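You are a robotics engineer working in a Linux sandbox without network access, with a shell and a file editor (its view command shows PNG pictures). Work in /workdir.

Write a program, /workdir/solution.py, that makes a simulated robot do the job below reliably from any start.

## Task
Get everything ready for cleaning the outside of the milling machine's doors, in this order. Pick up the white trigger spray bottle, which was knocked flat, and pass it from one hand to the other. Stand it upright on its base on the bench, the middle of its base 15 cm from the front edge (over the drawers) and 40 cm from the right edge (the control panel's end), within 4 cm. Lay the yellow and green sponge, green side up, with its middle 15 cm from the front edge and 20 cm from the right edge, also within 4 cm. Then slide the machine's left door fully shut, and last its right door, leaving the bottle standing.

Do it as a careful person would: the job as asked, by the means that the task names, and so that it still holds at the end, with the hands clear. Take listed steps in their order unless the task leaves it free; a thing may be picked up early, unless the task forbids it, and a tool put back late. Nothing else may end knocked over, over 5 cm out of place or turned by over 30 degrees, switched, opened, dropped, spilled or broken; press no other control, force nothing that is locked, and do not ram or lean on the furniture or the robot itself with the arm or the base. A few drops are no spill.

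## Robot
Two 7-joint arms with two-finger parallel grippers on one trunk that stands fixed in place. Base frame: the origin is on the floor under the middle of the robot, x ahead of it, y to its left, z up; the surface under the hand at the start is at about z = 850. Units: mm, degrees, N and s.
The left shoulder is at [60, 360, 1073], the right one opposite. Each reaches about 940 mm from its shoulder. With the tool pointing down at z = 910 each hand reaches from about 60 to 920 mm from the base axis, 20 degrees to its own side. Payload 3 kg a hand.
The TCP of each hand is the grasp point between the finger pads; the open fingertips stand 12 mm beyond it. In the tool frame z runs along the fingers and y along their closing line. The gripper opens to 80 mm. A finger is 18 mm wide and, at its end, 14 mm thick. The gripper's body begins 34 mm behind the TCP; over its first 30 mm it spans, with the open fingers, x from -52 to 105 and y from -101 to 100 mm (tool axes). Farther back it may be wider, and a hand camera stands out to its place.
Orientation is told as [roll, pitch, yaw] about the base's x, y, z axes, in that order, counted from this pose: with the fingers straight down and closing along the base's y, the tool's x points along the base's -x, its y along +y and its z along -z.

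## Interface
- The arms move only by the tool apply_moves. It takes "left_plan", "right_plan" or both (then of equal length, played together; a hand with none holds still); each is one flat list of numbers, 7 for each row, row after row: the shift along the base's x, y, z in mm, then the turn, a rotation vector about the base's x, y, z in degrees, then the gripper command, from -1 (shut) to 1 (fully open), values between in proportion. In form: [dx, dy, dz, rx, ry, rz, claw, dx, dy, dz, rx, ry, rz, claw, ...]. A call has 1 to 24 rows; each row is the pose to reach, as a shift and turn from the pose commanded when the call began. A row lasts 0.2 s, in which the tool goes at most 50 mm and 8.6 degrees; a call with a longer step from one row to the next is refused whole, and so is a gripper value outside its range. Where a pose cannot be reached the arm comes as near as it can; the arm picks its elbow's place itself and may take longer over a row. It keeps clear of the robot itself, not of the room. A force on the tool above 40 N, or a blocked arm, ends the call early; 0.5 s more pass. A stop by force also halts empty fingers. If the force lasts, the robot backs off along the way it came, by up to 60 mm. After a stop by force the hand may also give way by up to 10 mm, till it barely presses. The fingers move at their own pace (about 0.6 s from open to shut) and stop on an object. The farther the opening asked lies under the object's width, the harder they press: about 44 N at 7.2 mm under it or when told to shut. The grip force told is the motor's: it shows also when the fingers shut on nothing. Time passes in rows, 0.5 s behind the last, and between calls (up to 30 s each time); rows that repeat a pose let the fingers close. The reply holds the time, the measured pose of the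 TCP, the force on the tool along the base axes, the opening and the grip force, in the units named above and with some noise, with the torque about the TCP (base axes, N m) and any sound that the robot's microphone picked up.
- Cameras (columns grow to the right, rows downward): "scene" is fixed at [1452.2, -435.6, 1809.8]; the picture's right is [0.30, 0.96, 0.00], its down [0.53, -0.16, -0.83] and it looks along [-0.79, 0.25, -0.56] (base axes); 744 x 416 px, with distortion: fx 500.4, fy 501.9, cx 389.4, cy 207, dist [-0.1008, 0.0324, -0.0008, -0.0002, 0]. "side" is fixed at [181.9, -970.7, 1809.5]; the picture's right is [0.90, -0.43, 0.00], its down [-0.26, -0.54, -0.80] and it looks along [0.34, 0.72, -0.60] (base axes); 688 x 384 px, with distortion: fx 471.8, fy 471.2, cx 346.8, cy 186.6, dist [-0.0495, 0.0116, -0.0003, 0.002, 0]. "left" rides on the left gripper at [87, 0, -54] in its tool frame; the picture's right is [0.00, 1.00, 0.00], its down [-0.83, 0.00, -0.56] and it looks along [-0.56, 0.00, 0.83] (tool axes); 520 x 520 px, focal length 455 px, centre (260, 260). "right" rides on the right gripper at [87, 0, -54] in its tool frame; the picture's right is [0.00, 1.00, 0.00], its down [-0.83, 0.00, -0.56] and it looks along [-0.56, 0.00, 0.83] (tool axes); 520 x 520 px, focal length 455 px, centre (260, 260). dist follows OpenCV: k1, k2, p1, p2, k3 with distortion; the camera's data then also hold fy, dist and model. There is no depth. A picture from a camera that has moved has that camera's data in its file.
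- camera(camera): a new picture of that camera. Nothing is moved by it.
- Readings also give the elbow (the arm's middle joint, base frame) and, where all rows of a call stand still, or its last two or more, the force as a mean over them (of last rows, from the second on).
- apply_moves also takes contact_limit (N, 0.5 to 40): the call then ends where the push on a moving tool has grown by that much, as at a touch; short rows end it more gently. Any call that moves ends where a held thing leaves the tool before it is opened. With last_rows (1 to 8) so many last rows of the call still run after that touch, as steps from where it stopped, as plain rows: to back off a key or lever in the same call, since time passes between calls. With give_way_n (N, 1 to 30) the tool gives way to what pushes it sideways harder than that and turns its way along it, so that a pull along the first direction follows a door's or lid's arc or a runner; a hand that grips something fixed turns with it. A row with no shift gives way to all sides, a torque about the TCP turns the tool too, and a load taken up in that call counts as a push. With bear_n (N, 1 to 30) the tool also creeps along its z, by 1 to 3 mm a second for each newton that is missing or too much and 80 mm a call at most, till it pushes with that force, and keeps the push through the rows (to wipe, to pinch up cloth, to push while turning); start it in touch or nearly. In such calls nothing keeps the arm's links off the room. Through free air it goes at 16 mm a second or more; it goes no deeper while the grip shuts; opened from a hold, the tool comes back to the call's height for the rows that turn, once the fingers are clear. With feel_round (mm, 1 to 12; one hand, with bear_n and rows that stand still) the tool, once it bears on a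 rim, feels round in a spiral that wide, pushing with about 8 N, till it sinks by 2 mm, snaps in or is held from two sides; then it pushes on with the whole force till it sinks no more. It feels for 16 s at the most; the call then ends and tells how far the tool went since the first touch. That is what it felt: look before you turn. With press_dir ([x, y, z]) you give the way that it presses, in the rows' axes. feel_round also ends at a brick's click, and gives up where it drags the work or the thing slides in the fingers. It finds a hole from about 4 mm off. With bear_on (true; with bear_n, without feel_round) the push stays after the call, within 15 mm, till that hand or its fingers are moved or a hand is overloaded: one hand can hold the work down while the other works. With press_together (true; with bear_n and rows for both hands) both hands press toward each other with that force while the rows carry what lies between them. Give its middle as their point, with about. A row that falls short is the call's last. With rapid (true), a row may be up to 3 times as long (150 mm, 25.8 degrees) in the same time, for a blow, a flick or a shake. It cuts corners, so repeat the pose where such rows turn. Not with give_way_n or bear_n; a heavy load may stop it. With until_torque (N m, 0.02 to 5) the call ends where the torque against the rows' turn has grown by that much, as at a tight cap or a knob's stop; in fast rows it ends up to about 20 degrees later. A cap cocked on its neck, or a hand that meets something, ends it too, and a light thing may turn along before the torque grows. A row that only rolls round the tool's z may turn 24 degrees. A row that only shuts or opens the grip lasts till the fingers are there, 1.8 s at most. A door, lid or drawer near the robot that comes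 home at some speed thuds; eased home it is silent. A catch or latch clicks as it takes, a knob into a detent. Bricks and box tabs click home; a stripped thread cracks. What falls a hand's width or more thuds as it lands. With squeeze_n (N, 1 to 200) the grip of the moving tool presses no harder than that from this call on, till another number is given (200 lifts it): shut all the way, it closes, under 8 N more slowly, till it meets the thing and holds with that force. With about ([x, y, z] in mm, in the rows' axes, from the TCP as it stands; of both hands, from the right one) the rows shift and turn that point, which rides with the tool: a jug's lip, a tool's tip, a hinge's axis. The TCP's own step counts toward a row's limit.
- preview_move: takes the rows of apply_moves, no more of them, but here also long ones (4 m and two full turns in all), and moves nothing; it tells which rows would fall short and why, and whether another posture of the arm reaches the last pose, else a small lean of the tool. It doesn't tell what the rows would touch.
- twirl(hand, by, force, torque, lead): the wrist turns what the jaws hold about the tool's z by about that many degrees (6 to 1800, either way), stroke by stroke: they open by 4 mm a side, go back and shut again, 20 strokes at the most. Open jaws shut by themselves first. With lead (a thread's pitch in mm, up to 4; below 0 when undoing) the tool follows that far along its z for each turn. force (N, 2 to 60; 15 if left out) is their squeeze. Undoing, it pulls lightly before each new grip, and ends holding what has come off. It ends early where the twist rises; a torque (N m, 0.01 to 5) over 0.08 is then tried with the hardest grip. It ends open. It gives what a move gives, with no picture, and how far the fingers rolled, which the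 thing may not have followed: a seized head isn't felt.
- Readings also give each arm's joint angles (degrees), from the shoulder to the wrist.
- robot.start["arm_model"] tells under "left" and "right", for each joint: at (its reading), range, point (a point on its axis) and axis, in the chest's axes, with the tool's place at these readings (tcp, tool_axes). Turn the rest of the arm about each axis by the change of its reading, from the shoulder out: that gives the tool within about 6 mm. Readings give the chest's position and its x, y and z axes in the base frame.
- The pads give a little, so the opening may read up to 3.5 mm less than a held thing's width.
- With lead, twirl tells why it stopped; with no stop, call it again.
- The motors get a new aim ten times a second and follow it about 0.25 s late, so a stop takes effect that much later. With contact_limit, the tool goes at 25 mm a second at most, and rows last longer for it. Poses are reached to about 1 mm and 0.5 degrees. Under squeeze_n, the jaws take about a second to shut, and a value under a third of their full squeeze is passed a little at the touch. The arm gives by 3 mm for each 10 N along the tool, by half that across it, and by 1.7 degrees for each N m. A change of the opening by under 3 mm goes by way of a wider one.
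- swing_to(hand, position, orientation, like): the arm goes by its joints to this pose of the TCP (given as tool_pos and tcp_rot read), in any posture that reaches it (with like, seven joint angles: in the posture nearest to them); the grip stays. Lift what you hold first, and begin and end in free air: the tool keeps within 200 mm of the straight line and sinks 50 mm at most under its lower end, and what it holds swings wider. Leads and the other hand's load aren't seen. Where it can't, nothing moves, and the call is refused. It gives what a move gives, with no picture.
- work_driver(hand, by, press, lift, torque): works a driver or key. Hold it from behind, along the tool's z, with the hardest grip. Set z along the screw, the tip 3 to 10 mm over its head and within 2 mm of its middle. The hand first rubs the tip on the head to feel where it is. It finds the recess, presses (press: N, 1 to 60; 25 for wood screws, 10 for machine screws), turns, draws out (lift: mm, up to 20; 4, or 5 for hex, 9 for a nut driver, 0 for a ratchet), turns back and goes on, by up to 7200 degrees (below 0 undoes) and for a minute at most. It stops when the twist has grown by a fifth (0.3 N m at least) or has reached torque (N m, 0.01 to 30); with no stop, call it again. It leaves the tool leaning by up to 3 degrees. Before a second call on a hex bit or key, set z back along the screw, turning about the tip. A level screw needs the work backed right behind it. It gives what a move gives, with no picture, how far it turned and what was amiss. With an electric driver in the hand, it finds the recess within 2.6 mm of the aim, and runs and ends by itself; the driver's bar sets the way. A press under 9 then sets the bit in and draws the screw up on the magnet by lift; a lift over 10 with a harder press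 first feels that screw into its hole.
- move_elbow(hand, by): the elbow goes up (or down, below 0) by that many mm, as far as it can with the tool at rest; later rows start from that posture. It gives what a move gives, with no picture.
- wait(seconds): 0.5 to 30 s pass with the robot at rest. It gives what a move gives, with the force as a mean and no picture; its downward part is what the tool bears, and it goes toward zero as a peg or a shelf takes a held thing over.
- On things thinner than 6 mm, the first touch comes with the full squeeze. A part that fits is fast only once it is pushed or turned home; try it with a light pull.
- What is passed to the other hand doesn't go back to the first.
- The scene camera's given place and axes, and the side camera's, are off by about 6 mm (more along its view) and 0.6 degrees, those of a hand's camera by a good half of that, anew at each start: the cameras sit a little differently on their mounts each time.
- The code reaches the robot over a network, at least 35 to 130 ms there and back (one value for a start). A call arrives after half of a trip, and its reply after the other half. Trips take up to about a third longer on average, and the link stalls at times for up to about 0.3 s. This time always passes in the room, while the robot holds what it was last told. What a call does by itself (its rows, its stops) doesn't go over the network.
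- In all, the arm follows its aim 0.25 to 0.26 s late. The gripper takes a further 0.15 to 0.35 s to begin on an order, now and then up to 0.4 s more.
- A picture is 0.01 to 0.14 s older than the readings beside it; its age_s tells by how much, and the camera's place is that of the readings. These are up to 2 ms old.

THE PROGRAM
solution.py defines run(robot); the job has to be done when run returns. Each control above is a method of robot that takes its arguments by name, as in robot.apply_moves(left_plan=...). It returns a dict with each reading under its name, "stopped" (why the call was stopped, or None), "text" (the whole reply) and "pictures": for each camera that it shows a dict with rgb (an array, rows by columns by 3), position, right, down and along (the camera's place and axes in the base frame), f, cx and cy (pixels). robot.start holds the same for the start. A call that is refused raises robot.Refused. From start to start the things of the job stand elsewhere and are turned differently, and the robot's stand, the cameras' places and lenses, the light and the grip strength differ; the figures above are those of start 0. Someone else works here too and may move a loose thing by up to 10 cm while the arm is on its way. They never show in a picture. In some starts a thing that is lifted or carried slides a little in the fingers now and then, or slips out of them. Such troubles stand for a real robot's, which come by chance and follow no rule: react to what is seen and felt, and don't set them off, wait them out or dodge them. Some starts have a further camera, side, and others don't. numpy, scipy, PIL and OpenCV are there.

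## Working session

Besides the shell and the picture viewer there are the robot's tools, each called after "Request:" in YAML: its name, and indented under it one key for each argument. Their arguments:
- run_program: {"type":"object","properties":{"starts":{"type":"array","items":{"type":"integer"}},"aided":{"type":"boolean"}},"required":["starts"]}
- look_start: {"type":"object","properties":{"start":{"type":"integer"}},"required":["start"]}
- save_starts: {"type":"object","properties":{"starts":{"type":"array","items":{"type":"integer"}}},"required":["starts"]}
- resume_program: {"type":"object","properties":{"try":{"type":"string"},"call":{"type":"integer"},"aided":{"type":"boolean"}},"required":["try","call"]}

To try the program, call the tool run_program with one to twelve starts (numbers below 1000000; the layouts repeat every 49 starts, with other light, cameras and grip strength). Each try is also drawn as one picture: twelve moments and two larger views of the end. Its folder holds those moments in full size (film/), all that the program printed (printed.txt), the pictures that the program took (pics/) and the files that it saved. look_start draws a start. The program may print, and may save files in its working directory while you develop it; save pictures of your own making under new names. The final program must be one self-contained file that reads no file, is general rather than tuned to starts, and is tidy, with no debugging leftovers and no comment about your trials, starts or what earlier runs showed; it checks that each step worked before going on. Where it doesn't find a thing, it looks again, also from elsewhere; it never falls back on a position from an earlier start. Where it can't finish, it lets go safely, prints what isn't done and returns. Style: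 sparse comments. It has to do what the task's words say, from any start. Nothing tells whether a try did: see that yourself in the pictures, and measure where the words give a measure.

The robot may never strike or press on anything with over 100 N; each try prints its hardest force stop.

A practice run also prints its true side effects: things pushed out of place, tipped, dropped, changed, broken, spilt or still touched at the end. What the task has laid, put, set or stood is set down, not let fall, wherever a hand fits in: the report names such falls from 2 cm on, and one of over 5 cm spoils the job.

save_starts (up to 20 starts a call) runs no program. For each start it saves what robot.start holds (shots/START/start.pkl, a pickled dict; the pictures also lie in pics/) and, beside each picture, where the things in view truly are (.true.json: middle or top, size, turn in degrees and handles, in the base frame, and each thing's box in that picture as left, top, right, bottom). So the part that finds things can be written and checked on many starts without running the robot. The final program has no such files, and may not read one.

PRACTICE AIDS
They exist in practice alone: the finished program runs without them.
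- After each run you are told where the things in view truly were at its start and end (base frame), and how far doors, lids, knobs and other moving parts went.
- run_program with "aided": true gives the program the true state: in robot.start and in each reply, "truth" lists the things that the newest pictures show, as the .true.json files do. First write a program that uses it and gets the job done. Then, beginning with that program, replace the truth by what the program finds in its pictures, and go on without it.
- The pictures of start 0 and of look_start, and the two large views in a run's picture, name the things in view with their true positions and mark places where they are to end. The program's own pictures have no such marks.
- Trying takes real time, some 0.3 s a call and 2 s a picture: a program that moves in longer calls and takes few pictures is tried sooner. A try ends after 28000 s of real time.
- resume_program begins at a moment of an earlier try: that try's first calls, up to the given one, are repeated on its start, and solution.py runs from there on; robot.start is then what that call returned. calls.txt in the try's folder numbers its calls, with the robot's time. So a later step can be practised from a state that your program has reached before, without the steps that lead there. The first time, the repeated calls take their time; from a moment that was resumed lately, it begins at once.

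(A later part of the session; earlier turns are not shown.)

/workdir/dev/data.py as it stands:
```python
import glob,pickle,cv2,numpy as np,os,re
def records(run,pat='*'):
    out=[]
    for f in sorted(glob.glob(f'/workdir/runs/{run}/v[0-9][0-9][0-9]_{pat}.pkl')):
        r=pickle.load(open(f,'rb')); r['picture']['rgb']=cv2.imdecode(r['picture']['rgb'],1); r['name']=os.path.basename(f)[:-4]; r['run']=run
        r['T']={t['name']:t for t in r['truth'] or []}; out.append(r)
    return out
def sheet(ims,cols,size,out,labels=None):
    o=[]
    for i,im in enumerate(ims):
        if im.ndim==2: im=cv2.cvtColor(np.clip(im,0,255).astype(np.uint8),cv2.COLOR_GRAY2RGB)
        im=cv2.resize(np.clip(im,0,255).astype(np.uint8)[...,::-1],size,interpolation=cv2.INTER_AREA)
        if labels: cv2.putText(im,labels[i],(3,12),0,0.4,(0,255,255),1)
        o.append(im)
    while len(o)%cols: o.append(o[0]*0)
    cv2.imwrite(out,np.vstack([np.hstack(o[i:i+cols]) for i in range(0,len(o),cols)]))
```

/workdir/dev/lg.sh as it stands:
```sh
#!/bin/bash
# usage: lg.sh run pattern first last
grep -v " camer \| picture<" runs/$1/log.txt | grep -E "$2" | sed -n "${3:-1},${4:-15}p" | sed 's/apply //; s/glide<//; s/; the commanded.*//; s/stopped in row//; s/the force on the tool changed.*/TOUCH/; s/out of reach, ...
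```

Request:
run_program:
  starts: [9,25,27,44,13,20]
  aided: true

```text
start 9: the program crashed; ended at 93 s after 97 calls; force stops 6, the hardest at 53 N; side effects: none; picture: runs/013_start9/film.png
truly, at the start (base frame, mm): spray bottle middle [488.0, 326.0, 877.0], turned -55.0 degrees; loading bench top [585.0, 75.0, 850.0], turned -90.0 degrees; sponge middle [525.0, 234.0, 866.0]; left sliding door middle [1019.0, 491.0, 1372.0], slid to 353.0 (shut 0.0, open 353.0); right sliding door middle [1019.0, -627.0, 1372.0], slid to 353.0 (shut 0.0, open 353.0)
truly, at the end (base frame, mm): spray bottle middle [488.0, 326.0, 877.0], turned -55.0 degrees; loading bench top [585.0, 75.0, 850.0], turned -90.0 degrees; sponge middle [525.0, 234.0, 866.0]; left sliding door middle [1019.0, 491.0, 1372.0], slid to 353.0 (shut 0.0, open 353.0); right sliding door middle [1019.0, -627.0, 1372.0], slid to 353.0 (shut 0.0, open 353.0); chuck lever middle [584.0, 260.0, 896.0], turned to 85.1 degrees (shut 0.0, open 100.0); right chuck jaw middle [668.0, 271.0, 911.0], slid to 7.4 (shut 0.0, open 10.0); spray bottle trigger middle [393.0, 305.0, 875.0], turned to -0.0 degrees (shut 0.0, open 20.0); oilstone middle [605.0, 100.0, 862.0], turned -15.0 degrees; round aluminium slug middle [690.0, 310.0, 917.0], turned -87.0 degrees; left chuck jaw middle [668.0, 349.0, 911.0], slid to 7.4 (shut 0.0, open 10.0); rear chuck jaw middle [735.0, 310.0, 911.0], slid to 7.4 (shut 0.0, open 10.0); spoked aluminium wheel middle [805.0, 140.0, 864.0], turned -80.0 degrees; round aluminium slug middle [758.0, 4.0, 870.0], turned -90.0 degrees; round aluminium slug middle [758.0, -70.0, 870.0], turned -40.0 degrees; round aluminium slug middle [832.0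, 4.0, 870.0], turned 60.0 degrees
truly, parts that move: left sliding door slides from 0 (shut) to 353 (open) mm: 353 at the start, 353 to 353 on the way, 353 at the end; right sliding door slides from 0 (shut) to 353 (open) mm: 353 at the start, 353 to 353 on the way, 353 at the end; chuck lever turns from 0 (shut) to 100 (open) degrees: 90.2 at the start, 85.1 to 90.2 on the way, 85.1 at the end; right chuck jaw slides from 0 (shut) to 10 (open) mm: 7.9 at the start, 7.4 to 7.9 on the way, 7.4 at the end; left chuck jaw slides from 0 (shut) to 10 (open) mm: 7.9 at the start, 7.4 to 7.9 on the way, 7.4 at the end; rear chuck jaw slides from 0 (shut) to 10 (open) mm: 7.9 at the start, 7.4 to 7.9 on the way, 7.4 at the end; spray bottle trigger turns from 0 (shut) to 20 (open) degrees: -0 at the start, -0 to -0 on the way, -0 at the end; air valve lever turns from 0 (shut) to 90 (open) degrees: 90 at the start, 90 to 90 on the way, 90 at the end
Traceback (most recent call last):
  File "solution.py", line 731, in run
    Job(robot).work()
    ~~~~~~~~~~~~~~~^^
  File "solution.py", line 722, in work
    self.clear_sponge()
    ~~~~~~~~~~~~~~~~~^^
  File "solution.py", line 593, in clear_sponge
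    self.move_sponge(self.right, self.spot(*SPONGE_WAITS), [self.spot(200, 380), self.spot(205, 200)], 45)
    ~~~~~~~~~~~~~~~~^^^^^^^^^^^^^^^^^^^^^^^^^^^^^^^^^^^^^^^^^^^^^^^^^^^^^^^^^^^^^^^^^^^^^^^^^^^^^^^^^^^^^^
  File "solution.py", line 589, in move_sponge
    raise Failed("the sponge could not be put in its place")
<run_path>.Failed: the sponge could not be put in its place

start 25: the program ran to its end; ended at 337 s after 241 calls; force stops 0; side effects: none; picture: runs/013_start25/film.png
truly, at the start (base frame, mm): spray bottle middle [413.0, 411.0, 877.0], turned -51.0 degrees; loading bench top [535.0, 175.0, 850.0], turned -90.0 degrees; sponge middle [474.0, 294.0, 866.0]; left sliding door middle [969.0, 591.0, 1372.0], slid to 353.0 (shut 0.0, open 353.0); right sliding door middle [969.0, -526.0, 1372.0], slid to 353.0 (shut 0.0, open 353.0)
truly, at the end (base frame, mm): spray bottle middle [375.0, -50.0, 985.0], turned 0.0 degrees; loading bench top [535.0, 175.0, 850.0], turned -90.0 degrees; sponge middle [381.0, -249.0, 866.0]; left sliding door middle [969.0, 238.0, 1372.0], slid to -0.0 (shut 0.0, open 353.0); right sliding door middle [969.0, -173.0, 1372.0], slid to 0.0 (shut 0.0, open 353.0); left chuck jaw middle [618.0, 448.0, 911.0], slid to 7.9 (shut 0.0, open 10.0); chuck lever middle [539.0, 351.0, 896.0], turned to 90.2 degrees (shut 0.0, open 100.0); round aluminium slug middle [640.0, 410.0, 917.0], turned -87.0 degrees
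truly, parts that move: left sliding door slides from 0 (shut) to 353 (open) mm: 353 at the start, -0 to 353 on the way, -0 at the end; right sliding door slides from 0 (shut) to 353 (open) mm: 353 at the start, 0 to 353 on the way, 0 at the end; chuck lever turns from 0 (shut) to 100 (open) degrees: 90.2 at the start, 90.2 to 90.2 on the way, 90.2 at the end; right chuck jaw slides from 0 (shut) to 10 (open) mm: 7.9 at the start, 7.9 to 7.9 on the way, 7.9 at the end; rear chuck jaw slides from 0 (shut) to 10 (open) mm: 7.9 at the start, 7.9 to 7.9 on the way, 7.9 at the end; left chuck jaw slides from 0 (shut) to 10 (open) mm: 7.9 at the start, 7.9 to 7.9 on the way, 7.9 at the end; spray bottle trigger turns from 0 (shut) to 20 (open) degrees: -0 at the start, -0 to -0 on the way, -0 at the end; air valve lever turns from 0 (shut) to 90 (open) degrees: 90 at the start, 90 to 90 on the way, 90 at the end

start 27: the program ran to its end; ended at 326 s after 227 calls; force stops 0; side effects: none; picture: runs/013_start27/film.png
truly, at the start (base frame, mm): spray bottle middle [413.0, 311.0, 877.0], turned -51.0 degrees; loading bench top [535.0, 75.0, 850.0], turned -90.0 degrees; sponge middle [602.0, -21.0, 866.0]; left sliding door middle [969.0, 491.0, 1372.0], slid to 353.0 (shut 0.0, open 353.0); right sliding door middle [969.0, -626.0, 1372.0], slid to 353.0 (shut 0.0, open 353.0)
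truly, at the end (base frame, mm): spray bottle middle [377.0, -151.0, 985.0], turned 0.0 degrees; loading bench top [535.0, 75.0, 850.0], turned -90.0 degrees; sponge middle [379.0, -349.0, 866.0]; left sliding door middle [969.0, 138.0, 1372.0], slid to -0.0 (shut 0.0, open 353.0); right sliding door middle [969.0, -273.0, 1372.0], slid to -0.0 (shut 0.0, open 353.0); spray bottle trigger middle [340.0, -151.0, 1075.0], turned to -0.0 degrees (shut 0.0, open 20.0); scrap tin middle [560.0, 610.0, 880.0], turned -90.0 degrees
truly, parts that move: left sliding door slides from 0 (shut) to 353 (open) mm: 353 at the start, -0 to 353 on the way, -0 at the end; right sliding door slides from 0 (shut) to 353 (open) mm: 353 at the start, -0 to 353 on the way, -0 at the end; chuck lever turns from 0 (shut) to 100 (open) degrees: 90.2 at the start, 90.2 to 90.2 on the way, 90.2 at the end; right chuck jaw slides from 0 (shut) to 10 (open) mm: 7.9 at the start, 7.9 to 7.9 on the way, 7.9 at the end; left chuck jaw slides from 0 (shut) to 10 (open) mm: 7.9 at the start, 7.9 to 7.9 on the way, 7.9 at the end; rear chuck jaw slides from 0 (shut) to 10 (open) mm: 7.9 at the start, 7.9 to 7.9 on the way, 7.9 at the end; spray bottle trigger turns from 0 (shut) to 20 (open) degrees: -0 at the start, -0 to -0 on the way, -0 at the end; air valve lever turns from 0 (shut) to 90 (open) degrees: 90 at the start, 90 to 90 on the way, 90 at the end

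start 44: the program ran to its end; ended at 322 s after 225 calls; force stops 0; side effects: none; picture: runs/013_start44/film.png
truly, at the start (base frame, mm): spray bottle middle [413.0, 411.0, 877.0], turned -51.0 degrees; loading bench top [535.0, 175.0, 850.0], turned -90.0 degrees; sponge middle [491.0, 47.0, 866.0]; left sliding door middle [969.0, 591.0, 1372.0], slid to 353.0 (shut 0.0, open 353.0); right sliding door middle [969.0, -526.0, 1372.0], slid to 353.0 (shut 0.0, open 353.0)
truly, at the end (base frame, mm): spray bottle middle [375.0, -48.0, 985.0], turned 0.0 degrees; loading bench top [535.0, 175.0, 850.0], turned -90.0 degrees; sponge middle [380.0, -252.0, 866.0]; left sliding door middle [969.0, 238.0, 1372.0], slid to -0.0 (shut 0.0, open 353.0); right sliding door middle [969.0, -173.0, 1372.0], slid to -0.0 (shut 0.0, open 353.0); left chuck jaw middle [618.0, 448.0, 911.0], slid to 7.9 (shut 0.0, open 10.0); chuck lever middle [539.0, 351.0, 896.0], turned to 90.2 degrees (shut 0.0, open 100.0); round aluminium slug middle [640.0, 410.0, 917.0], turned -87.0 degrees
truly, parts that move: left sliding door slides from 0 (shut) to 353 (open) mm: 353 at the start, -0 to 353 on the way, -0 at the end; right sliding door slides from 0 (shut) to 353 (open) mm: 353 at the start, -0 to 353 on the way, -0 at the end; chuck lever turns from 0 (shut) to 100 (open) degrees: 90.2 at the start, 90.2 to 90.2 on the way, 90.2 at the end; right chuck jaw slides from 0 (shut) to 10 (open) mm: 7.9 at the start, 7.9 to 7.9 on the way, 7.9 at the end; rear chuck jaw slides from 0 (shut) to 10 (open) mm: 7.9 at the start, 7.9 to 7.9 on the way, 7.9 at the end; left chuck jaw slides from 0 (shut) to 10 (open) mm: 7.9 at the start, 7.9 to 7.9 on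 the way, 7.9 at the end; spray bottle trigger turns from 0 (shut) to 20 (open) degrees: -0 at the start, -0 to -0 on the way, -0 at the end; vise switch turns from 0 (shut) to 90 (open) degrees: 0 at the start, 0 to 0 on the way, 0 at the end

start 13: the program ran to its end; ended at 312 s after 221 calls; force stops 0; side effects: none; picture: runs/013_start13/film.png
truly, at the start (base frame, mm): spray bottle middle [463.0, 311.0, 877.0], turned -51.0 degrees; loading bench top [585.0, 75.0, 850.0], turned -90.0 degrees; sponge middle [432.0, 49.0, 866.0]; left sliding door middle [1019.0, 491.0, 1372.0], slid to 353.0 (shut 0.0, open 353.0); right sliding door middle [1019.0, -626.0, 1372.0], slid to 353.0 (shut 0.0, open 353.0)
truly, at the end (base frame, mm): spray bottle middle [425.0, -151.0, 985.0], turned 0.0 degrees; loading bench top [585.0, 75.0, 850.0], turned -90.0 degrees; sponge middle [431.0, -349.0, 866.0]; left sliding door middle [1019.0, 138.0, 1372.0], slid to 0.0 (shut 0.0, open 353.0); right sliding door middle [1019.0, -273.0, 1372.0], slid to -0.0 (shut 0.0, open 353.0); spray bottle trigger middle [389.0, -151.0, 1075.0], turned to -0.0 degrees (shut 0.0, open 20.0)
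truly, parts that move: left sliding door slides from 0 (shut) to 353 (open) mm: 353 at the start, 0 to 353 on the way, 0 at the end; right sliding door slides from 0 (shut) to 353 (open) mm: 353 at the start, -0 to 353 on the way, -0 at the end; chuck lever turns from 0 (shut) to 100 (open) degrees: 90.2 at the start, 90.2 to 90.2 on the way, 90.2 at the end; right chuck jaw slides from 0 (shut) to 10 (open) mm: 7.9 at the start, 7.9 to 7.9 on the way, 7.9 at the end; left chuck jaw slides from 0 (shut) to 10 (open) mm: 7.9 at the start, 7.9 to 7.9 on the way, 7.9 at the end; rear chuck jaw slides from 0 (shut) to 10 (open) mm: 7.9 at the start, 7.9 to 7.9 on the way, 7.9 at the end; spray bottle trigger turns from 0 (shut) to 20 (open) degrees: -0 at the start, -0 to -0 on the way, -0 at the end; air valve lever turns from 0 (shut) to 90 (open) degrees: 90 at the start, 90 to 90 on the way, 90 at the end

start 20: the program ran to its end; ended at 321 s after 224 calls; force stops 0; side effects: none; picture: runs/013_start20/film.png
truly, at the start (base frame, mm): spray bottle middle [413.0, 361.0, 877.0], turned -51.0 degrees; loading bench top [535.0, 125.0, 850.0], turned -90.0 degrees; sponge middle [421.0, 159.0, 866.0]; left sliding door middle [969.0, 541.0, 1372.0], slid to 353.0 (shut 0.0, open 353.0); right sliding door middle [969.0, -577.0, 1372.0], slid to 353.0 (shut 0.0, open 353.0)
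truly, at the end (base frame, mm): spray bottle middle [378.0, -99.0, 985.0], turned 0.0 degrees; loading bench top [535.0, 125.0, 850.0], turned -90.0 degrees; sponge middle [379.0, -297.0, 866.0]; left sliding door middle [969.0, 188.0, 1372.0], slid to -0.0 (shut 0.0, open 353.0); right sliding door middle [969.0, -224.0, 1372.0], slid to 0.0 (shut 0.0, open 353.0); left chuck jaw middle [618.0, 398.0, 911.0], slid to 7.9 (shut 0.0, open 10.0)
truly, parts that move: left sliding door slides from 0 (shut) to 353 (open) mm: 353 at the start, -0 to 353 on the way, -0 at the end; right sliding door slides from 0 (shut) to 353 (open) mm: 353 at the start, 0 to 353 on the way, 0 at the end; chuck lever turns from 0 (shut) to 100 (open) degrees: 90.2 at the start, 90.2 to 90.2 on the way, 90.2 at the end; right chuck jaw slides from 0 (shut) to 10 (open) mm: 7.9 at the start, 7.9 to 7.9 on the way, 7.9 at the end; rear chuck jaw slides from 0 (shut) to 10 (open) mm: 7.9 at the start, 7.9 to 7.9 on the way, 7.9 at the end; left chuck jaw slides from 0 (shut) to 10 (open) mm: 7.9 at the start, 7.9 to 7.9 on the way, 7.9 at the end; spray bottle trigger turns from 0 (shut) to 20 (open) degrees: -0 at the start, -0 to -0 on the way, -0 at the end; air valve lever turns from 0 (shut) to 90 (open) degrees: 90 at the start, 90 to 90 on the way, 90 at the end
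```

```bash
cd /workdir; dev/lg.sh 013_start9 sponge 2 12 230 | sed 's/ B \[.*\] [-0-9.]* [0-9]* / /; s/353.0//g'; cd dev; python3 - <<'EOF'
from data import *
R=records('013_start9','right_*'); R=[r for r in R if 'hover' in r['name'] or '__ss' in r['name']][:2]
print({k:{a:b for a,b in v.items() if a not in('name','box')} for k,v in R[1]['T'].items() if 'lever' in k or 'sponge' in k})
L=records('013_start9','left_*')
sheet([r['picture']['rgb'] for r in R+L[3:4]],3,(480,480),'m1.png')
EOF
```

```text
56 61.2 reach<move_sponge r [525,236,926] F [-5,-6,23] w 79.3 0 q [32,50,31,72,-28,63,-35] S [525,234,866]   
57 62.1 reach<move_sponge r [526,238,928] F [0,1,3] w 79.9 0 q [32,49,30,72,-28,63,-34] S [525,234,866]    1 (right hand): the force on the tool passed its limit at 47 N (the readings are from af
58 63.1 move_sponge<clear_sponge r [527,238,928] F [-2,-1,3] w 79.9 0 q [32,50,30,71,-27,64,-35] S [525,234,866]    1 (right hand): TOUCH
59 63.9 move_sponge<clear_sponge r [526,232,961] F [0,0,-2] w 80.1 0 q [32,49,32,67,-24,71,-38] S [525,234,866]   
60 65.0 travel<hover_over_sponge r [525,234,963] F [0,1,0] w 80.1 0 q [32,49,32,67,-25,71,-37] S [525,234,866]   
63 66.8 reach<move_sponge r [526,236,927] F [-10,-10,27] w 78.5 0 q [32,50,30,71,-27,64,-35] S [525,234,866]   
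64 67.7 reach<move_sponge r [526,237,927] F [-3,-2,5] w 79.6 0 q [32,49,30,72,-27,62,-35] S [525,234,866]    1 (right hand): the force on the tool passed its limit at 48 N (the readings are from 
65 68.7 move_sponge<clear_sponge r [527,238,927] F [-1,0,2] w 80.1 0 q [32,49,30,72,-27,63,-35] S [525,234,866]    1 (right hand): TOUCH
66 69.6 move_sponge<clear_sponge r [527,233,961] F [0,0,0] w 80.1 0 q [32,49,31,67,-24,71,-38] S [525,234,866]   
67 70.8 travel<hover_over_sponge r [524,235,964] F [0,1,1] w 80.1 0 q [33,49,31,67,-24,70,-38] S [525,234,866]   
70 72.5 reach<move_sponge r [526,234,927] F [-8,-8,24] w 79.1 0 q [33,50,29,71,-26,64,-36] S [525,234,866]   
{'sponge': {'centre': [525.0, 234.0, 866.0], 'corners': [[562.0, 195.0, 879.0], [546.0, 284.0, 853.0], [488.0, 273.0, 853.0], [503.0, 185.0, 867.0]], 'top_z': 882.0}, 'chuck lever': {'centre': [589.0, 251.0, 896.0], 'handles': [[582.0, 247.0, 903.0]], 'moves': 'turns', 'axis': [0.0, 0.0, 1.0], 'pivot': [690.0, 310.0, 850.0], 'now': 90.2, 'shut_open': [0.0, 100.0]}}
```

View /workdir/dev/m1.png

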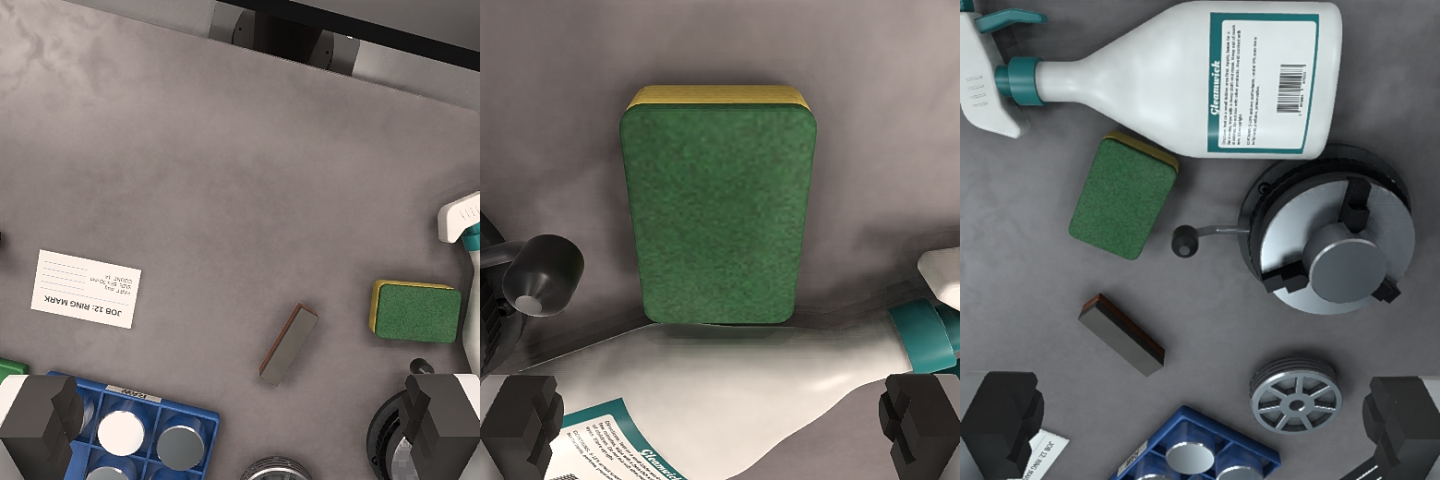

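```bash
cd /workdir && wc -l src/* dev/* && cat src/a_core.py src/c_hand.py
```

```text
    160 src/a_core.py
    237 src/b_vision.py
    109 src/c_hand.py
    225 src/d_job.py
     16 dev/data.py
     17 dev/e1.py
     27 dev/e2.py
     33 dev/e3.py
     29 dev/e4.py
     61 dev/e5.py
      4 dev/ed.py
     27 dev/kin.py
      3 dev/lg.sh
     45 dev/lib0.py
     37 dev/log.py
   4814 dev/m1.png
   8834 dev/m2.png
     13 dev/mont.py
     24 dev/rect.py
     12 dev/summ.py
     16 dev/t.py
     15 dev/t2.py
     29 dev/truth.py
     26 dev/vis.py
  14813 total
"""Stand the spray bottle, lay the sponge beside it and shut the mill's doors.

A hand's pose is (x, y, z, heading, pitch): its fingers point `pitch` degrees up from straight
down, toward `heading`, and close along a level line. Units are mm, degrees and N.
"""
from collections import namedtuple
from functools import cached_property
from itertools import combinations, product

import cv2
import numpy as np
from scipy.optimize import least_squares, minimize
from scipy.spatial.transform import Rotation

X, Y, Z = np.eye(3)
DOWN = np.diag([-1.0, 1.0, -1.0])
BENCH_Z = 850.0
CAMERA_AT = np.array([87.0, 0.0, -54.0])
CAMERA_TILT = 34.0

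# Fingers, body, bracket and camera of a gripper, as boxes in its tool frame.
HAND_BOXES = np.array([[[-9, -54, -34], [9, 54, 12]], [[-31, -101, -100], [31, 101, -34]],
                       [[-52, -18, -100], [0, 18, -34]], [[0, -25, -110], [105, 25, -36]]], float)


class Failed(Exception):
    pass


def turn(axis, degrees):
    x, y, z = axis
    cross, angle = np.array([[0, -z, y], [z, 0, -x], [-y, x, 0]]), np.radians(degrees)
    return np.eye(3) + np.sin(angle) * cross + (1 - np.cos(angle)) * cross @ cross


def level(heading):
    return turn(Z, heading)[:, 0]


def bearing(v):
    return np.degrees(np.arctan2(v[1], v[0]))


def wrap(degrees):
    return (degrees + 180) % 360 - 180


def length(v):
    return np.linalg.norm(v, axis=-1)


def pose(point, heading, pitch):
    return np.array([*point, heading, pitch], float)


def axes(p):
    return turn(Z, p[3]) @ turn(Y, -p[4]) @ DOWN


def shifted(p, by):
    return p + np.r_[by, 0, 0]


def backed(p, distance):
    return shifted(p, -distance * axes(p)[:, 2])


def viewpoint(target, distance, heading, tilt):
    """The pose from which the hand's camera, `tilt` from straight down, sees the target."""
    p = pose(target, heading, tilt - CAMERA_TILT)
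    return shifted(p, -distance * axes(pose(target, heading, tilt))[:, 2] - axes(p) @ CAMERA_AT)


def subdivide(path, step, swing):
    rows = []
    for a, b in zip(path, path[1:]):
        n = max(length(b[:3] - a[:3]) / step, length(b[3:] - a[3:]) / swing, 1)
        rows += list(np.linspace(a, b, int(np.ceil(n)) + 1)[1:])
    return rows


class Arm:
    """Foresees an arm's postures and how near they come to things."""

    def __init__(self, start, side):
        model, chest = start["arm_model"][side], np.array(start["chest position"])
        self.zero = np.array(model["at"])
        self.axes = np.array(model["axis"]) / length(np.array(model["axis"]))[:, None]
        self.points = np.array(model["point"]) + chest
        self.tcp, self.tool = np.array(model["tcp"]) + chest, np.array(model["tool_axes"]).T
        self.low, self.high = np.array(model["range"], float).T
        self.shoulder = self.points[0]

    def forward(self, q):
        rot, shift, points, directions = np.eye(3), np.zeros(3), [], []
        for point, axis, angle in zip(self.points, self.axes, q - self.zero):
            points.append(rot @ point + shift)
            directions.append(rot @ axis)
            step = turn(directions[-1], angle)
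            rot, shift = step @ rot, step @ (shift - points[-1]) + points[-1]
        return rot @ self.tcp + shift, rot @ self.tool, np.array(points), np.array(directions)

    def elbow(self, q):
        return self.forward(q)[2][3]

    def solve(self, p, q):
        want = axes(p)
        for _ in range(25):
            tcp, tool, points, directions = self.forward(q)
            error = np.r_[p[:3] - tcp, 100 * np.cross(tool.T, want.T).sum(0)]
            if length(error) < 0.5:
                break
            jacobian = np.vstack([np.cross(directions, tcp - points).T, 200 * directions.T])
            free = np.clip(np.minimum(q - self.low, self.high - q) / 12, 0.02, 1)
            step = np.linalg.solve(jacobian * free @ jacobian.T + 100 * np.eye(6), error)
            step = np.degrees(free * (jacobian.T @ step))
            q = np.clip(q + step * 15 / max(15, np.abs(step).max()), self.low, self.high)
        return q, length(error)

    def plain(self, p):
        """The posture for a pose with the elbow on top and the wrist untwisted."""
        toward = bearing(p[:3] - self.shoulder)
        q = np.array([toward * np.sign(self.axes[0][2]), 0, 0, 100, 0, 100, 0])
        tcp, tool = self.forward(q)[:2]
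        q[6] = (toward - p[3]) * np.sign(self.axes[0][2])
        for row in subdivide([pose(tcp, p[3], 0), p], 80, 20):
            q = self.solve(row, q)[0]
        return q

    def gap(self, q, cloud):
        tcp, tool, points, directions = self.forward(q)
        shoulder, elbow, wrist, flange = points[[0, 3, 5, 6]]
        over_flange = flange - 107 * tool[:, 2]
        links = [(shoulder, points[2], 68), (elbow - 55 * directions[3], elbow + 55 * directions[3], 62),
                 (wrist - 384 * np.sign((wrist - elbow) @ directions[4]) * directions[4], wrist, 66),
                 (wrist - 70 * directions[5], wrist + 70 * directions[5], 58), (wrist, over_flange, 58),
                 (over_flange - 25 * tool[:, 2], flange - 40 * tool[:, 2], 58)]
        gaps = []
        for a, b, radius in links:
            share = np.clip((cloud - a) @ (b - a) / ((b - a) @ (b - a)), 0, 1)
            gaps.append(length(cloud - a - share[:, None] * (b - a)).min() - radius)
        local = (cloud - tcp) @ tool
        for low, high in HAND_BOXES:
            outside = np.maximum(low - local, local - high)
            gaps.append((length(np.maximum(outside, 0)) + np.minimum(outside.max(1), 0)).min())
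        return min(gaps)

    def rate(self, path, q, cloud=None):
        """The least room along a path, in mm to the cloud or twice the degrees to a joint's end."""
        room = np.inf
        for row in subdivide(path, 45, 15):
            q, error = self.solve(row, q)
            room = min(room, 6 + 2 * np.minimum(q - self.low, self.high - q).min() if error < 3 else -error)
            if cloud is not None:
                room = min(room, self.gap(q, cloud))
            if room < -20:
                break
        return room, q


class Link:
    """The robot and its latest readings."""

    def __init__(self, robot):
        self.robot, self.state, self.heard = robot, robot.start, ""

    def call(self, name, **arguments):
        self.state = {**self.state, **getattr(self.robot, name)(**arguments)}
        self.heard += "".join(line for line in self.state["text"].splitlines() if "heard" in line)
        return self.state


class Hand:
    def __init__(self, link, side):
        self.link, self.side, self.arm = link, side, Arm(link.state, side)
        self.outward = 1 if side == "left" else -1
        self.opening, self.heading, self.mount = 80.0, 0.0, np.zeros(6)

    def read(self, name):
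        return np.array(self.link.state[f"{self.side}_{name}"], float)

    def tool(self):
        return Rotation.from_euler("xyz", self.read("tcp_rot"), degrees=True).as_matrix() @ DOWN

    def here(self):
        tool = self.tool()
        self.heading += wrap(bearing(tool[:, 1]) - 90 - self.heading)
        pitch = np.degrees(np.arctan2(tool[:, 2] @ level(self.heading), -tool[2, 2]))
        return pose(self.read("tool_pos"), self.heading, pitch)

    def azimuth(self, point):
        return bearing(point[:3] - self.arm.shoulder)

    def within_turn(self, heading, point):
        """The same heading, counted from the middle of the wrist's range at that point."""
        middle = self.azimuth(point) - 45 * self.outward
        return middle + wrap(heading - middle)

    def holds(self):
        return self.read("width") > 17 and self.read("grip_force") > 2

    def send(self, rows, **options):
        plan = [float(v) for row in rows for v in (*row, self.opening / 40 - 1)]
        return self.link.call("apply_moves", **{f"{self.side}_plan": plan}, **options)

    def set_opening(self, opening):
        if opening != self.opening:
            self.opening = opening
            self.send([np.zeros(6)] * 5, squeeze_n=200)

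    def grip(self, force):
        self.opening = 0
        self.send([np.zeros(6)] * 5, squeeze_n=force)

    def glide(self, *path, step=45, swing=7, **options):
        """Moves through the poses and tells whether it got there without a stop."""
        todo = subdivide([self.here(), *path], step, swing)
        while todo:
            part, todo = todo[:20], todo[20:]
            point, tool = self.read("tool_pos"), self.tool()
            rows = [np.r_[p[:3] - point, Rotation.from_matrix(axes(p) @ tool.T).as_rotvec(degrees=True)]
                    for p in part]
            reply = self.send(subdivide([np.zeros(6), *rows], 49, 8.4)[:24], **options)
            stopped = reply["stopped"] or "out of reach" in reply["text"]
            self.heading = part[0 if stopped else -1][3]
            if stopped:
                return False
        return True

    def reach(self, p):
        if not self.glide(p):
            return False
        return length(self.here()[:3] - p[:3]) < 1.5 or self.glide(p)

    def rate(self, path, cloud=None):
        return self.arm.rate(path, self.arm.plain(path[0]), cloud)[0]

    def lifted(self, p, height):
        rise = max(height - p[2], 0)
        spare = 700 - length((p[:3] - self.arm.shoulder)[:2])
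        return shifted(p, rise * Z + np.clip(spare, -rise / 3, 0) * level(self.azimuth(p)))

    def travel(self, p, cloud=None):
        """Goes to a pose through free air and arrives in the plain posture."""
        start, posture = self.here(), self.arm.plain(p)
        for height in (BENCH_Z + 130, BENCH_Z + 280, BENCH_Z + 400):
            ends = [self.lifted(end, height) for end in (start, p)]
            room, q = self.arm.rate([start, *ends, p], self.read("joint angles"), cloud)
            if room > 15 and length(self.arm.elbow(q) - self.arm.elbow(posture)) < 80 and abs(q[4] - posture[4]) < 60:
                self.glide(*ends, p)
                break
        else:
            self.glide(ends[0])
            angles = Rotation.from_matrix(axes(p) @ DOWN).as_euler("xyz", degrees=True)
            try:
                self.link.call("swing_to", hand=self.side, position=ends[1][:3].tolist(),
                               orientation=angles.tolist(), like=self.arm.plain(ends[1]).tolist())
                self.heading = p[3]
            except self.link.robot.Refused:
                self.glide(ends[1])
            self.glide(p)
        return length(self.here()[:3] - p[:3]) < 15

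    def picture(self):
        self.send([np.zeros(6)])
        picture = self.link.call("camera", camera=self.side)["pictures"][self.side]
        return View(picture, self.read("tool_pos"), self.tool(), self.read("width"), self.mount)
```

```bash
cd /workdir && cat src/b_vision.py
```

```text
Place = namedtuple("Place", "origin axes")


def ramp(values, low, high):
    return np.clip((values - low) / (high - low), 0, 1).astype(np.float32)


def fill(canvas, pixels, value):
    hull = cv2.convexHull(np.round(np.clip(pixels, -9000, 9000) * 16).astype(np.int32))
    cv2.fillConvexPoly(canvas, hull, value, cv2.LINE_8, 4)


class View:
    """A hand camera's picture. `mount` corrects the camera's given place and axes."""

    def __init__(self, picture, tcp, tool, width, mount):
        self.rgb, self.mount = np.asarray(picture["rgb"], np.uint8), mount
        self.given = np.array(picture["position"]), np.column_stack([picture[k] for k in ("right", "down", "along")])
        self.lens = np.array([[picture["f"], 0, picture["cx"] - 0.5], [0, picture["f"], picture["cy"] - 0.5], [0, 0, 1]])
        self.free = np.ones(self.rgb.shape[:2], np.uint8)
        for side in (-1, 1):
            finger = np.array(list(product((-13, 13), side * (width / 2 + np.array([-6, 45])), (-22, 14))))
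            fill(self.free, self.project(tcp + finger @ tool.T), 0)

    def camera(self, mount=None):
        mount = self.mount if mount is None else mount
        position, frame = self.given
        return position + frame @ mount[:3], frame @ Rotation.from_rotvec(mount[3:], degrees=True).as_matrix()

    def project(self, points):
        position, frame = self.camera()
        local = (points - position) @ (frame @ self.lens.T)
        return local[..., :2] / np.maximum(local[..., 2:], 1)

    def rays(self, pixels, mount=None):
        rays = np.c_[pixels, np.ones(len(pixels))] @ np.linalg.inv(self.lens).T @ self.camera(mount)[1].T
        return rays / length(rays)[:, None]

    def flatten(self, image, corner, cell, shape):
        """The image as it falls on a level plane: rows run along x and columns along y."""
        position, frame = self.camera()
        warp = self.lens @ frame.T @ np.column_stack([cell * Y, cell * X, corner - position])
        return cv2.warpPerspective(image, warp, shape[::-1], flags=cv2.INTER_LINEAR | cv2.WARP_INVERSE_MAP)

    @cached_property
    def features(self):
        grey = cv2.createCLAHE(2.0, (4, 4)).apply(cv2.cvtColor(self.rgb, cv2.COLOR_RGB2GRAY))
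        found, descriptors = cv2.SIFT_create(1500, contrastThreshold=0.015, enable_precise_upscale=True).detectAndCompute(grey, self.free)
        return np.array([k.pt for k in found]), descriptors

    @cached_property
    def colours(self):
        """How surely each pixel has each colour, judged against the picture's usual grey."""
        red, green, blue = cv2.split(np.log(cv2.GaussianBlur(self.rgb.astype(np.float32), (0, 0), 0.9) + 8))
        warm, cold, light = (v - np.median(v[self.free > 0]) for v in (red - green, blue - green, green))
        lit = ramp(light, -1.4, -1.0)
        shades = {"teal": lit * ramp(-warm, 0.2, 0.45) * ramp(-abs(cold / warm.clip(None, -0.1)), -0.55, -0.35),
                  "green": lit * ramp(-warm, 0.1, 0.3) * ramp(cold / warm.clip(None, -0.1), 0.35, 0.55),
                  "yellow": lit * ramp(-cold, 0.3, 0.6) * ramp(warm, -0.25, -0.1),
                  "white": ramp(light, 0.08, 0.3) * ramp(-np.hypot(warm, cold), -0.35, -0.22)}
        label = np.maximum.reduce([shades[name] for name in ("white", "teal", "yellow")])
        shades["label"] = cv2.morphologyEx(label, cv2.MORPH_CLOSE, np.ones((7, 7)))
        shades["not green"] = 1 - shades["green"]
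        return shades

    @cached_property
    def votes(self):
        return {name: cv2.resize((shade - 0.5) * self.free, None, fx=0.5, fy=0.5, interpolation=cv2.INTER_AREA)
                for name, shade in self.colours.items()}


def calibrate(views):
    """The camera's mounting error that makes the rays to matched features meet, and their number."""
    def misses(mount, pairs):
        result = []
        for a, b, in_a, in_b in pairs:
            base = b.camera(mount)[0] - a.camera(mount)[0]
            ray_a, ray_b = a.rays(in_a, mount), b.rays(in_b, mount)
            spread = np.hypot(length(np.cross(base, ray_a)), length(np.cross(base, ray_b)))
            result.append(a.lens[0, 0] * np.cross(ray_a, ray_b) @ base / spread)
        return result

    pairs = []
    for a, b in combinations([v for v in views if len(v.features[0]) > 1], 2):
        matches = cv2.BFMatcher().knnMatch(a.features[1], b.features[1], k=2)
        index = np.array([(m.queryIdx, m.trainIdx) for m, other in matches if m.distance < 0.8 * other.distance])
        if len(index) and length(a.given[0] - b.given[0]) > 40:
            pairs.append((a, b, a.features[0][index[:, 0]], b.features[0][index[:, 1]]))
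    mount, spread, count = np.zeros(6), np.array([4, 4, 4, 0.4, 0.4, 0.4]), 0
    for gate, scale in ((15, 2.0), (3, 0.7), (1.5, 0.4)):
        kept = [(a, b, in_a[abs(e) < gate], in_b[abs(e) < gate]) for (a, b, in_a, in_b), e in zip(pairs, misses(mount, pairs))]
        mount = least_squares(lambda m: np.concatenate([*misses(m, kept), 0.4 * m / spread]), mount,
                              loss="soft_l1", f_scale=scale, x_scale=spread).x
        count = sum(len(pair[2]) for pair in kept)
    return mount, count


def find_bench(views):
    """The bench's front right corner, from the straight edges on which all views agree at its height."""
    corner, cell, shape = np.array([60, -860, BENCH_Z]), 2.0, (330, 700)
    weakest, seen = np.ones((2, *shape), np.float32), np.zeros(shape)
    for view in views:
        flat = view.flatten(np.log(cv2.GaussianBlur(view.rgb.astype(np.float32), (0, 0), 0.7) + 10), corner, cell, shape)
        valid = cv2.erode(view.flatten(view.free, corner, cell, shape), np.ones((15, 15))) > 0
        seen += valid
        for edge, (size, order) in zip(weakest, (((9, 1), (0, 1)), ((1, 9), (1, 0)))) if valid.any() else ():
            slope = length(cv2.Sobel(cv2.blur(flat, size), -1, *order))
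            strength = cv2.dilate(ramp(slope / np.median(slope[valid]), 2, 7), np.ones(size[::-1])[:3, :3])
            edge[valid] = np.minimum(edge, strength)[valid]
    weakest *= seen > 1
    points = corner + cell * np.dstack([*np.indices(shape), np.zeros(shape)])

    def strongest(edge, direction, low, high):
        offsets = points[edge > 0] @ direction
        counts = np.histogram(offsets, np.arange(low, high, cell), weights=edge[edge > 0])[0]
        counts = np.convolve(counts, np.array([1, 2, 3, 2, 1]) * cell / 9, "same")
        return counts.max(), low + cell * (counts.argmax() + 0.5)

    front_length, front, yaw = max((*strongest(weakest[0], level(yaw), 80, 520), yaw) for yaw in np.arange(-15, 15.1, 0.25))
    side_length, side = strongest(weakest[1] * (points @ level(yaw) > front), level(yaw + 90), -840, -250)
    if front_length < 250 or side_length < 130:
        return None
    return Place(front * level(yaw) + side * level(yaw + 90) + BENCH_Z * Z, turn(Z, yaw))


def rings(*sections, square=2.0):
    """Points round level sections, each given as (half length, half width, height)."""
    angles = np.linspace(0, 2 * np.pi, 20, endpoint=False)
    outline = np.c_[np.cos(angles), np.sin(angles)]
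    outline = np.sign(outline) * abs(outline) ** (2 / square)
    return np.vstack([np.c_[outline * (a, b), np.full(len(angles), height)] for a, b, height in sections])


def slab(half_width, *outline):
    return np.array([(x, y, z) for x, z in outline for y in (-half_width, half_width)], float)


class Shape:
    """A thing as convex pieces of one colour each, fitted to pictures by drawing it into them."""

    WEIGHTS = {"teal": 4.0, "white": 1.0, "label": 0.7, "green": 1.0, "yellow": 0.5, "not green": 1.0}

    def __init__(self, pieces, middle, rests, marks):
        self.pieces, self.middle, self.rests, self.marks = pieces, np.array(middle, float), rests, marks
        self.colours = sorted({colour for colour, _ in pieces})
        self.points = np.vstack([points for _, points in pieces])
        self.ends = np.cumsum([len(points) for _, points in pieces])[:-1]
        self.centres = np.array([points.mean(0) for _, points in pieces])

    def centre(self, place):
        return place.origin + place.axes @ self.middle

    def draw(self, place, view):
        canvas = np.zeros(view.votes["white"].shape, np.uint8)
        pixels = np.split(view.project(place.origin + self.points @ place.axes.T) / 2 - 0.25, self.ends)
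        depths = length(place.origin + self.centres @ place.axes.T - view.given[0])
        for i in np.argsort(-depths):
            fill(canvas, pixels[i], 1 + self.colours.index(self.pieces[i][0]))
        return canvas

    def tally(self, place, view):
        """For each colour, the votes under the drawn thing and the area drawn, in square mm."""
        canvas = self.draw(place, view)
        masks = [cv2.compare(canvas, i + 1, cv2.CMP_EQ) for i in range(len(self.colours))]
        areas = np.array([cv2.countNonZero(mask) for mask in masks])
        means = np.array([cv2.mean(view.votes[colour], mask)[0] for colour, mask in zip(self.colours, masks)])
        return np.array([means * areas, areas]) * (2 * length(self.centre(place) - view.given[0]) / view.lens[0, 0]) ** 2

    def score(self, place, views):
        return sum(self.tally(place, view)[0] @ [self.WEIGHTS[c] for c in self.colours] for view in views)

    def match(self, place, views):
        """The share of the drawn thing that has the right colour, for the colour that fits worst."""
        votes, areas = sum(self.tally(place, view) for view in views)
        shares = [0.5 + v / max(a, 1) for colour, v, a in zip(self.colours, votes, areas) if colour != "yellow"]
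        return min(shares)

    def refine(self, place, views, stride=8.0, free=False):
        centre = self.centre(place)
        directions = [0, 1, 2, 3, 4, 5] if free else [0, 1, 5]

        def moved(x):
            change = np.zeros(6)
            change[directions] = x
            frame = Rotation.from_rotvec(change[3:] / 100).as_matrix() @ place.axes
            return Place(centre + change[:3] - frame @ self.middle, frame)

        x = np.zeros(len(directions))
        for size in (stride, stride / 3):
            x = minimize(lambda x: -self.score(moved(x), views), x, method="Nelder-Mead", options={
                "initial_simplex": x + np.vstack([0 * x, size * np.eye(len(x))]), "xatol": 0.2, "fatol": 1e9,
                "maxfev": 60 * len(x)}).x
        return moved(x)

    def search(self, views):
        """Tries the thing in each way it can rest, at every patch of its marking colour."""
        guesses = []
        for view, (colour, mark) in product(views, self.marks):
            _, _, stats, spots = cv2.connectedComponentsWithStats((view.colours[colour] * view.free > 0.5).astype(np.uint8))
            largest = [i for i in np.argsort(-stats[:, 4]) if i and stats[i, 4] > 60][:6]
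            for ray, (rest, height), yaw in product(view.rays(spots[largest]), self.rests, range(0, 360, 20)):
                frame = turn(Z, yaw) @ rest
                drop = BENCH_Z + height + (frame @ mark)[2] - view.camera()[0][2]
                if ray[2] < -0.3 and drop < 0:
                    place = Place(view.camera()[0] + ray * drop / ray[2] - frame @ mark, frame)
                    guesses.append((self.score(place, views), place))
        best = []
        for _, place in sorted(guesses, key=lambda guess: -guess[0]):
            if all(length(self.centre(place) - self.centre(other)) > 40 or np.trace(place.axes.T @ other.axes) < 2.3 for other in best):
                best.append(place)
            if len(best) == 5:
                break
        return max((self.refine(place, views, 15) for place in best), key=lambda p: self.score(p, views), default=None)


# The bottle's frame: the middle of its base, x toward the nozzle, z up its axis.
BOTTLE = Shape(
    [("label", rings((49, 24, 0), (54, 28.5, 7), (54, 28.5, 108), square=2.6)),
     ("white", rings((54, 28.5, 108), (50, 27, 122), (15, 14.5, 183), square=2.3)),
     ("white", rings((14, 14, 183), (14, 14, 210))),
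     ("teal", rings((16.5, 16.5, 210), (16.5, 16.5, 230))),
     ("teal", rings((11, 11, 230), (11, 11, 238))),
     ("white", slab(12, (-22, 238), (14, 240), (45, 248), (45, 269), (-22, 267))),
     ("white", slab(12, (-22, 238), (-36, 228), (-42, 232), (-34, 260), (-22, 267))),
     ("teal", slab(8, (45, 251), (58, 251), (58, 266), (45, 266))),
     ("teal", slab(5, (31, 245), (41, 247), (46, 224), (38, 224))),
     ("teal", slab(5, (38, 224), (46, 224), (44, 206), (38, 206)))],
    middle=(0, 0, 170), rests=[(turn(X, 90), 28), (turn(X, -90), 28), (np.eye(3), 0)],
    marks=[("teal", (0, 0, 222)), ("teal", (52, 0, 258))])

SPONGE = Shape(
    [("not green", rings((70, 55, -5), (60, 45, 20), square=8)),
     ("yellow", rings((45, 30, 0), (45, 30, 25), square=8)),
     ("green", rings((45, 30, 26), (45, 30, 32), square=8))],
    middle=(0, 0, 16), rests=[(np.eye(3), 0)], marks=[("green", (0, 0, 31))])
```

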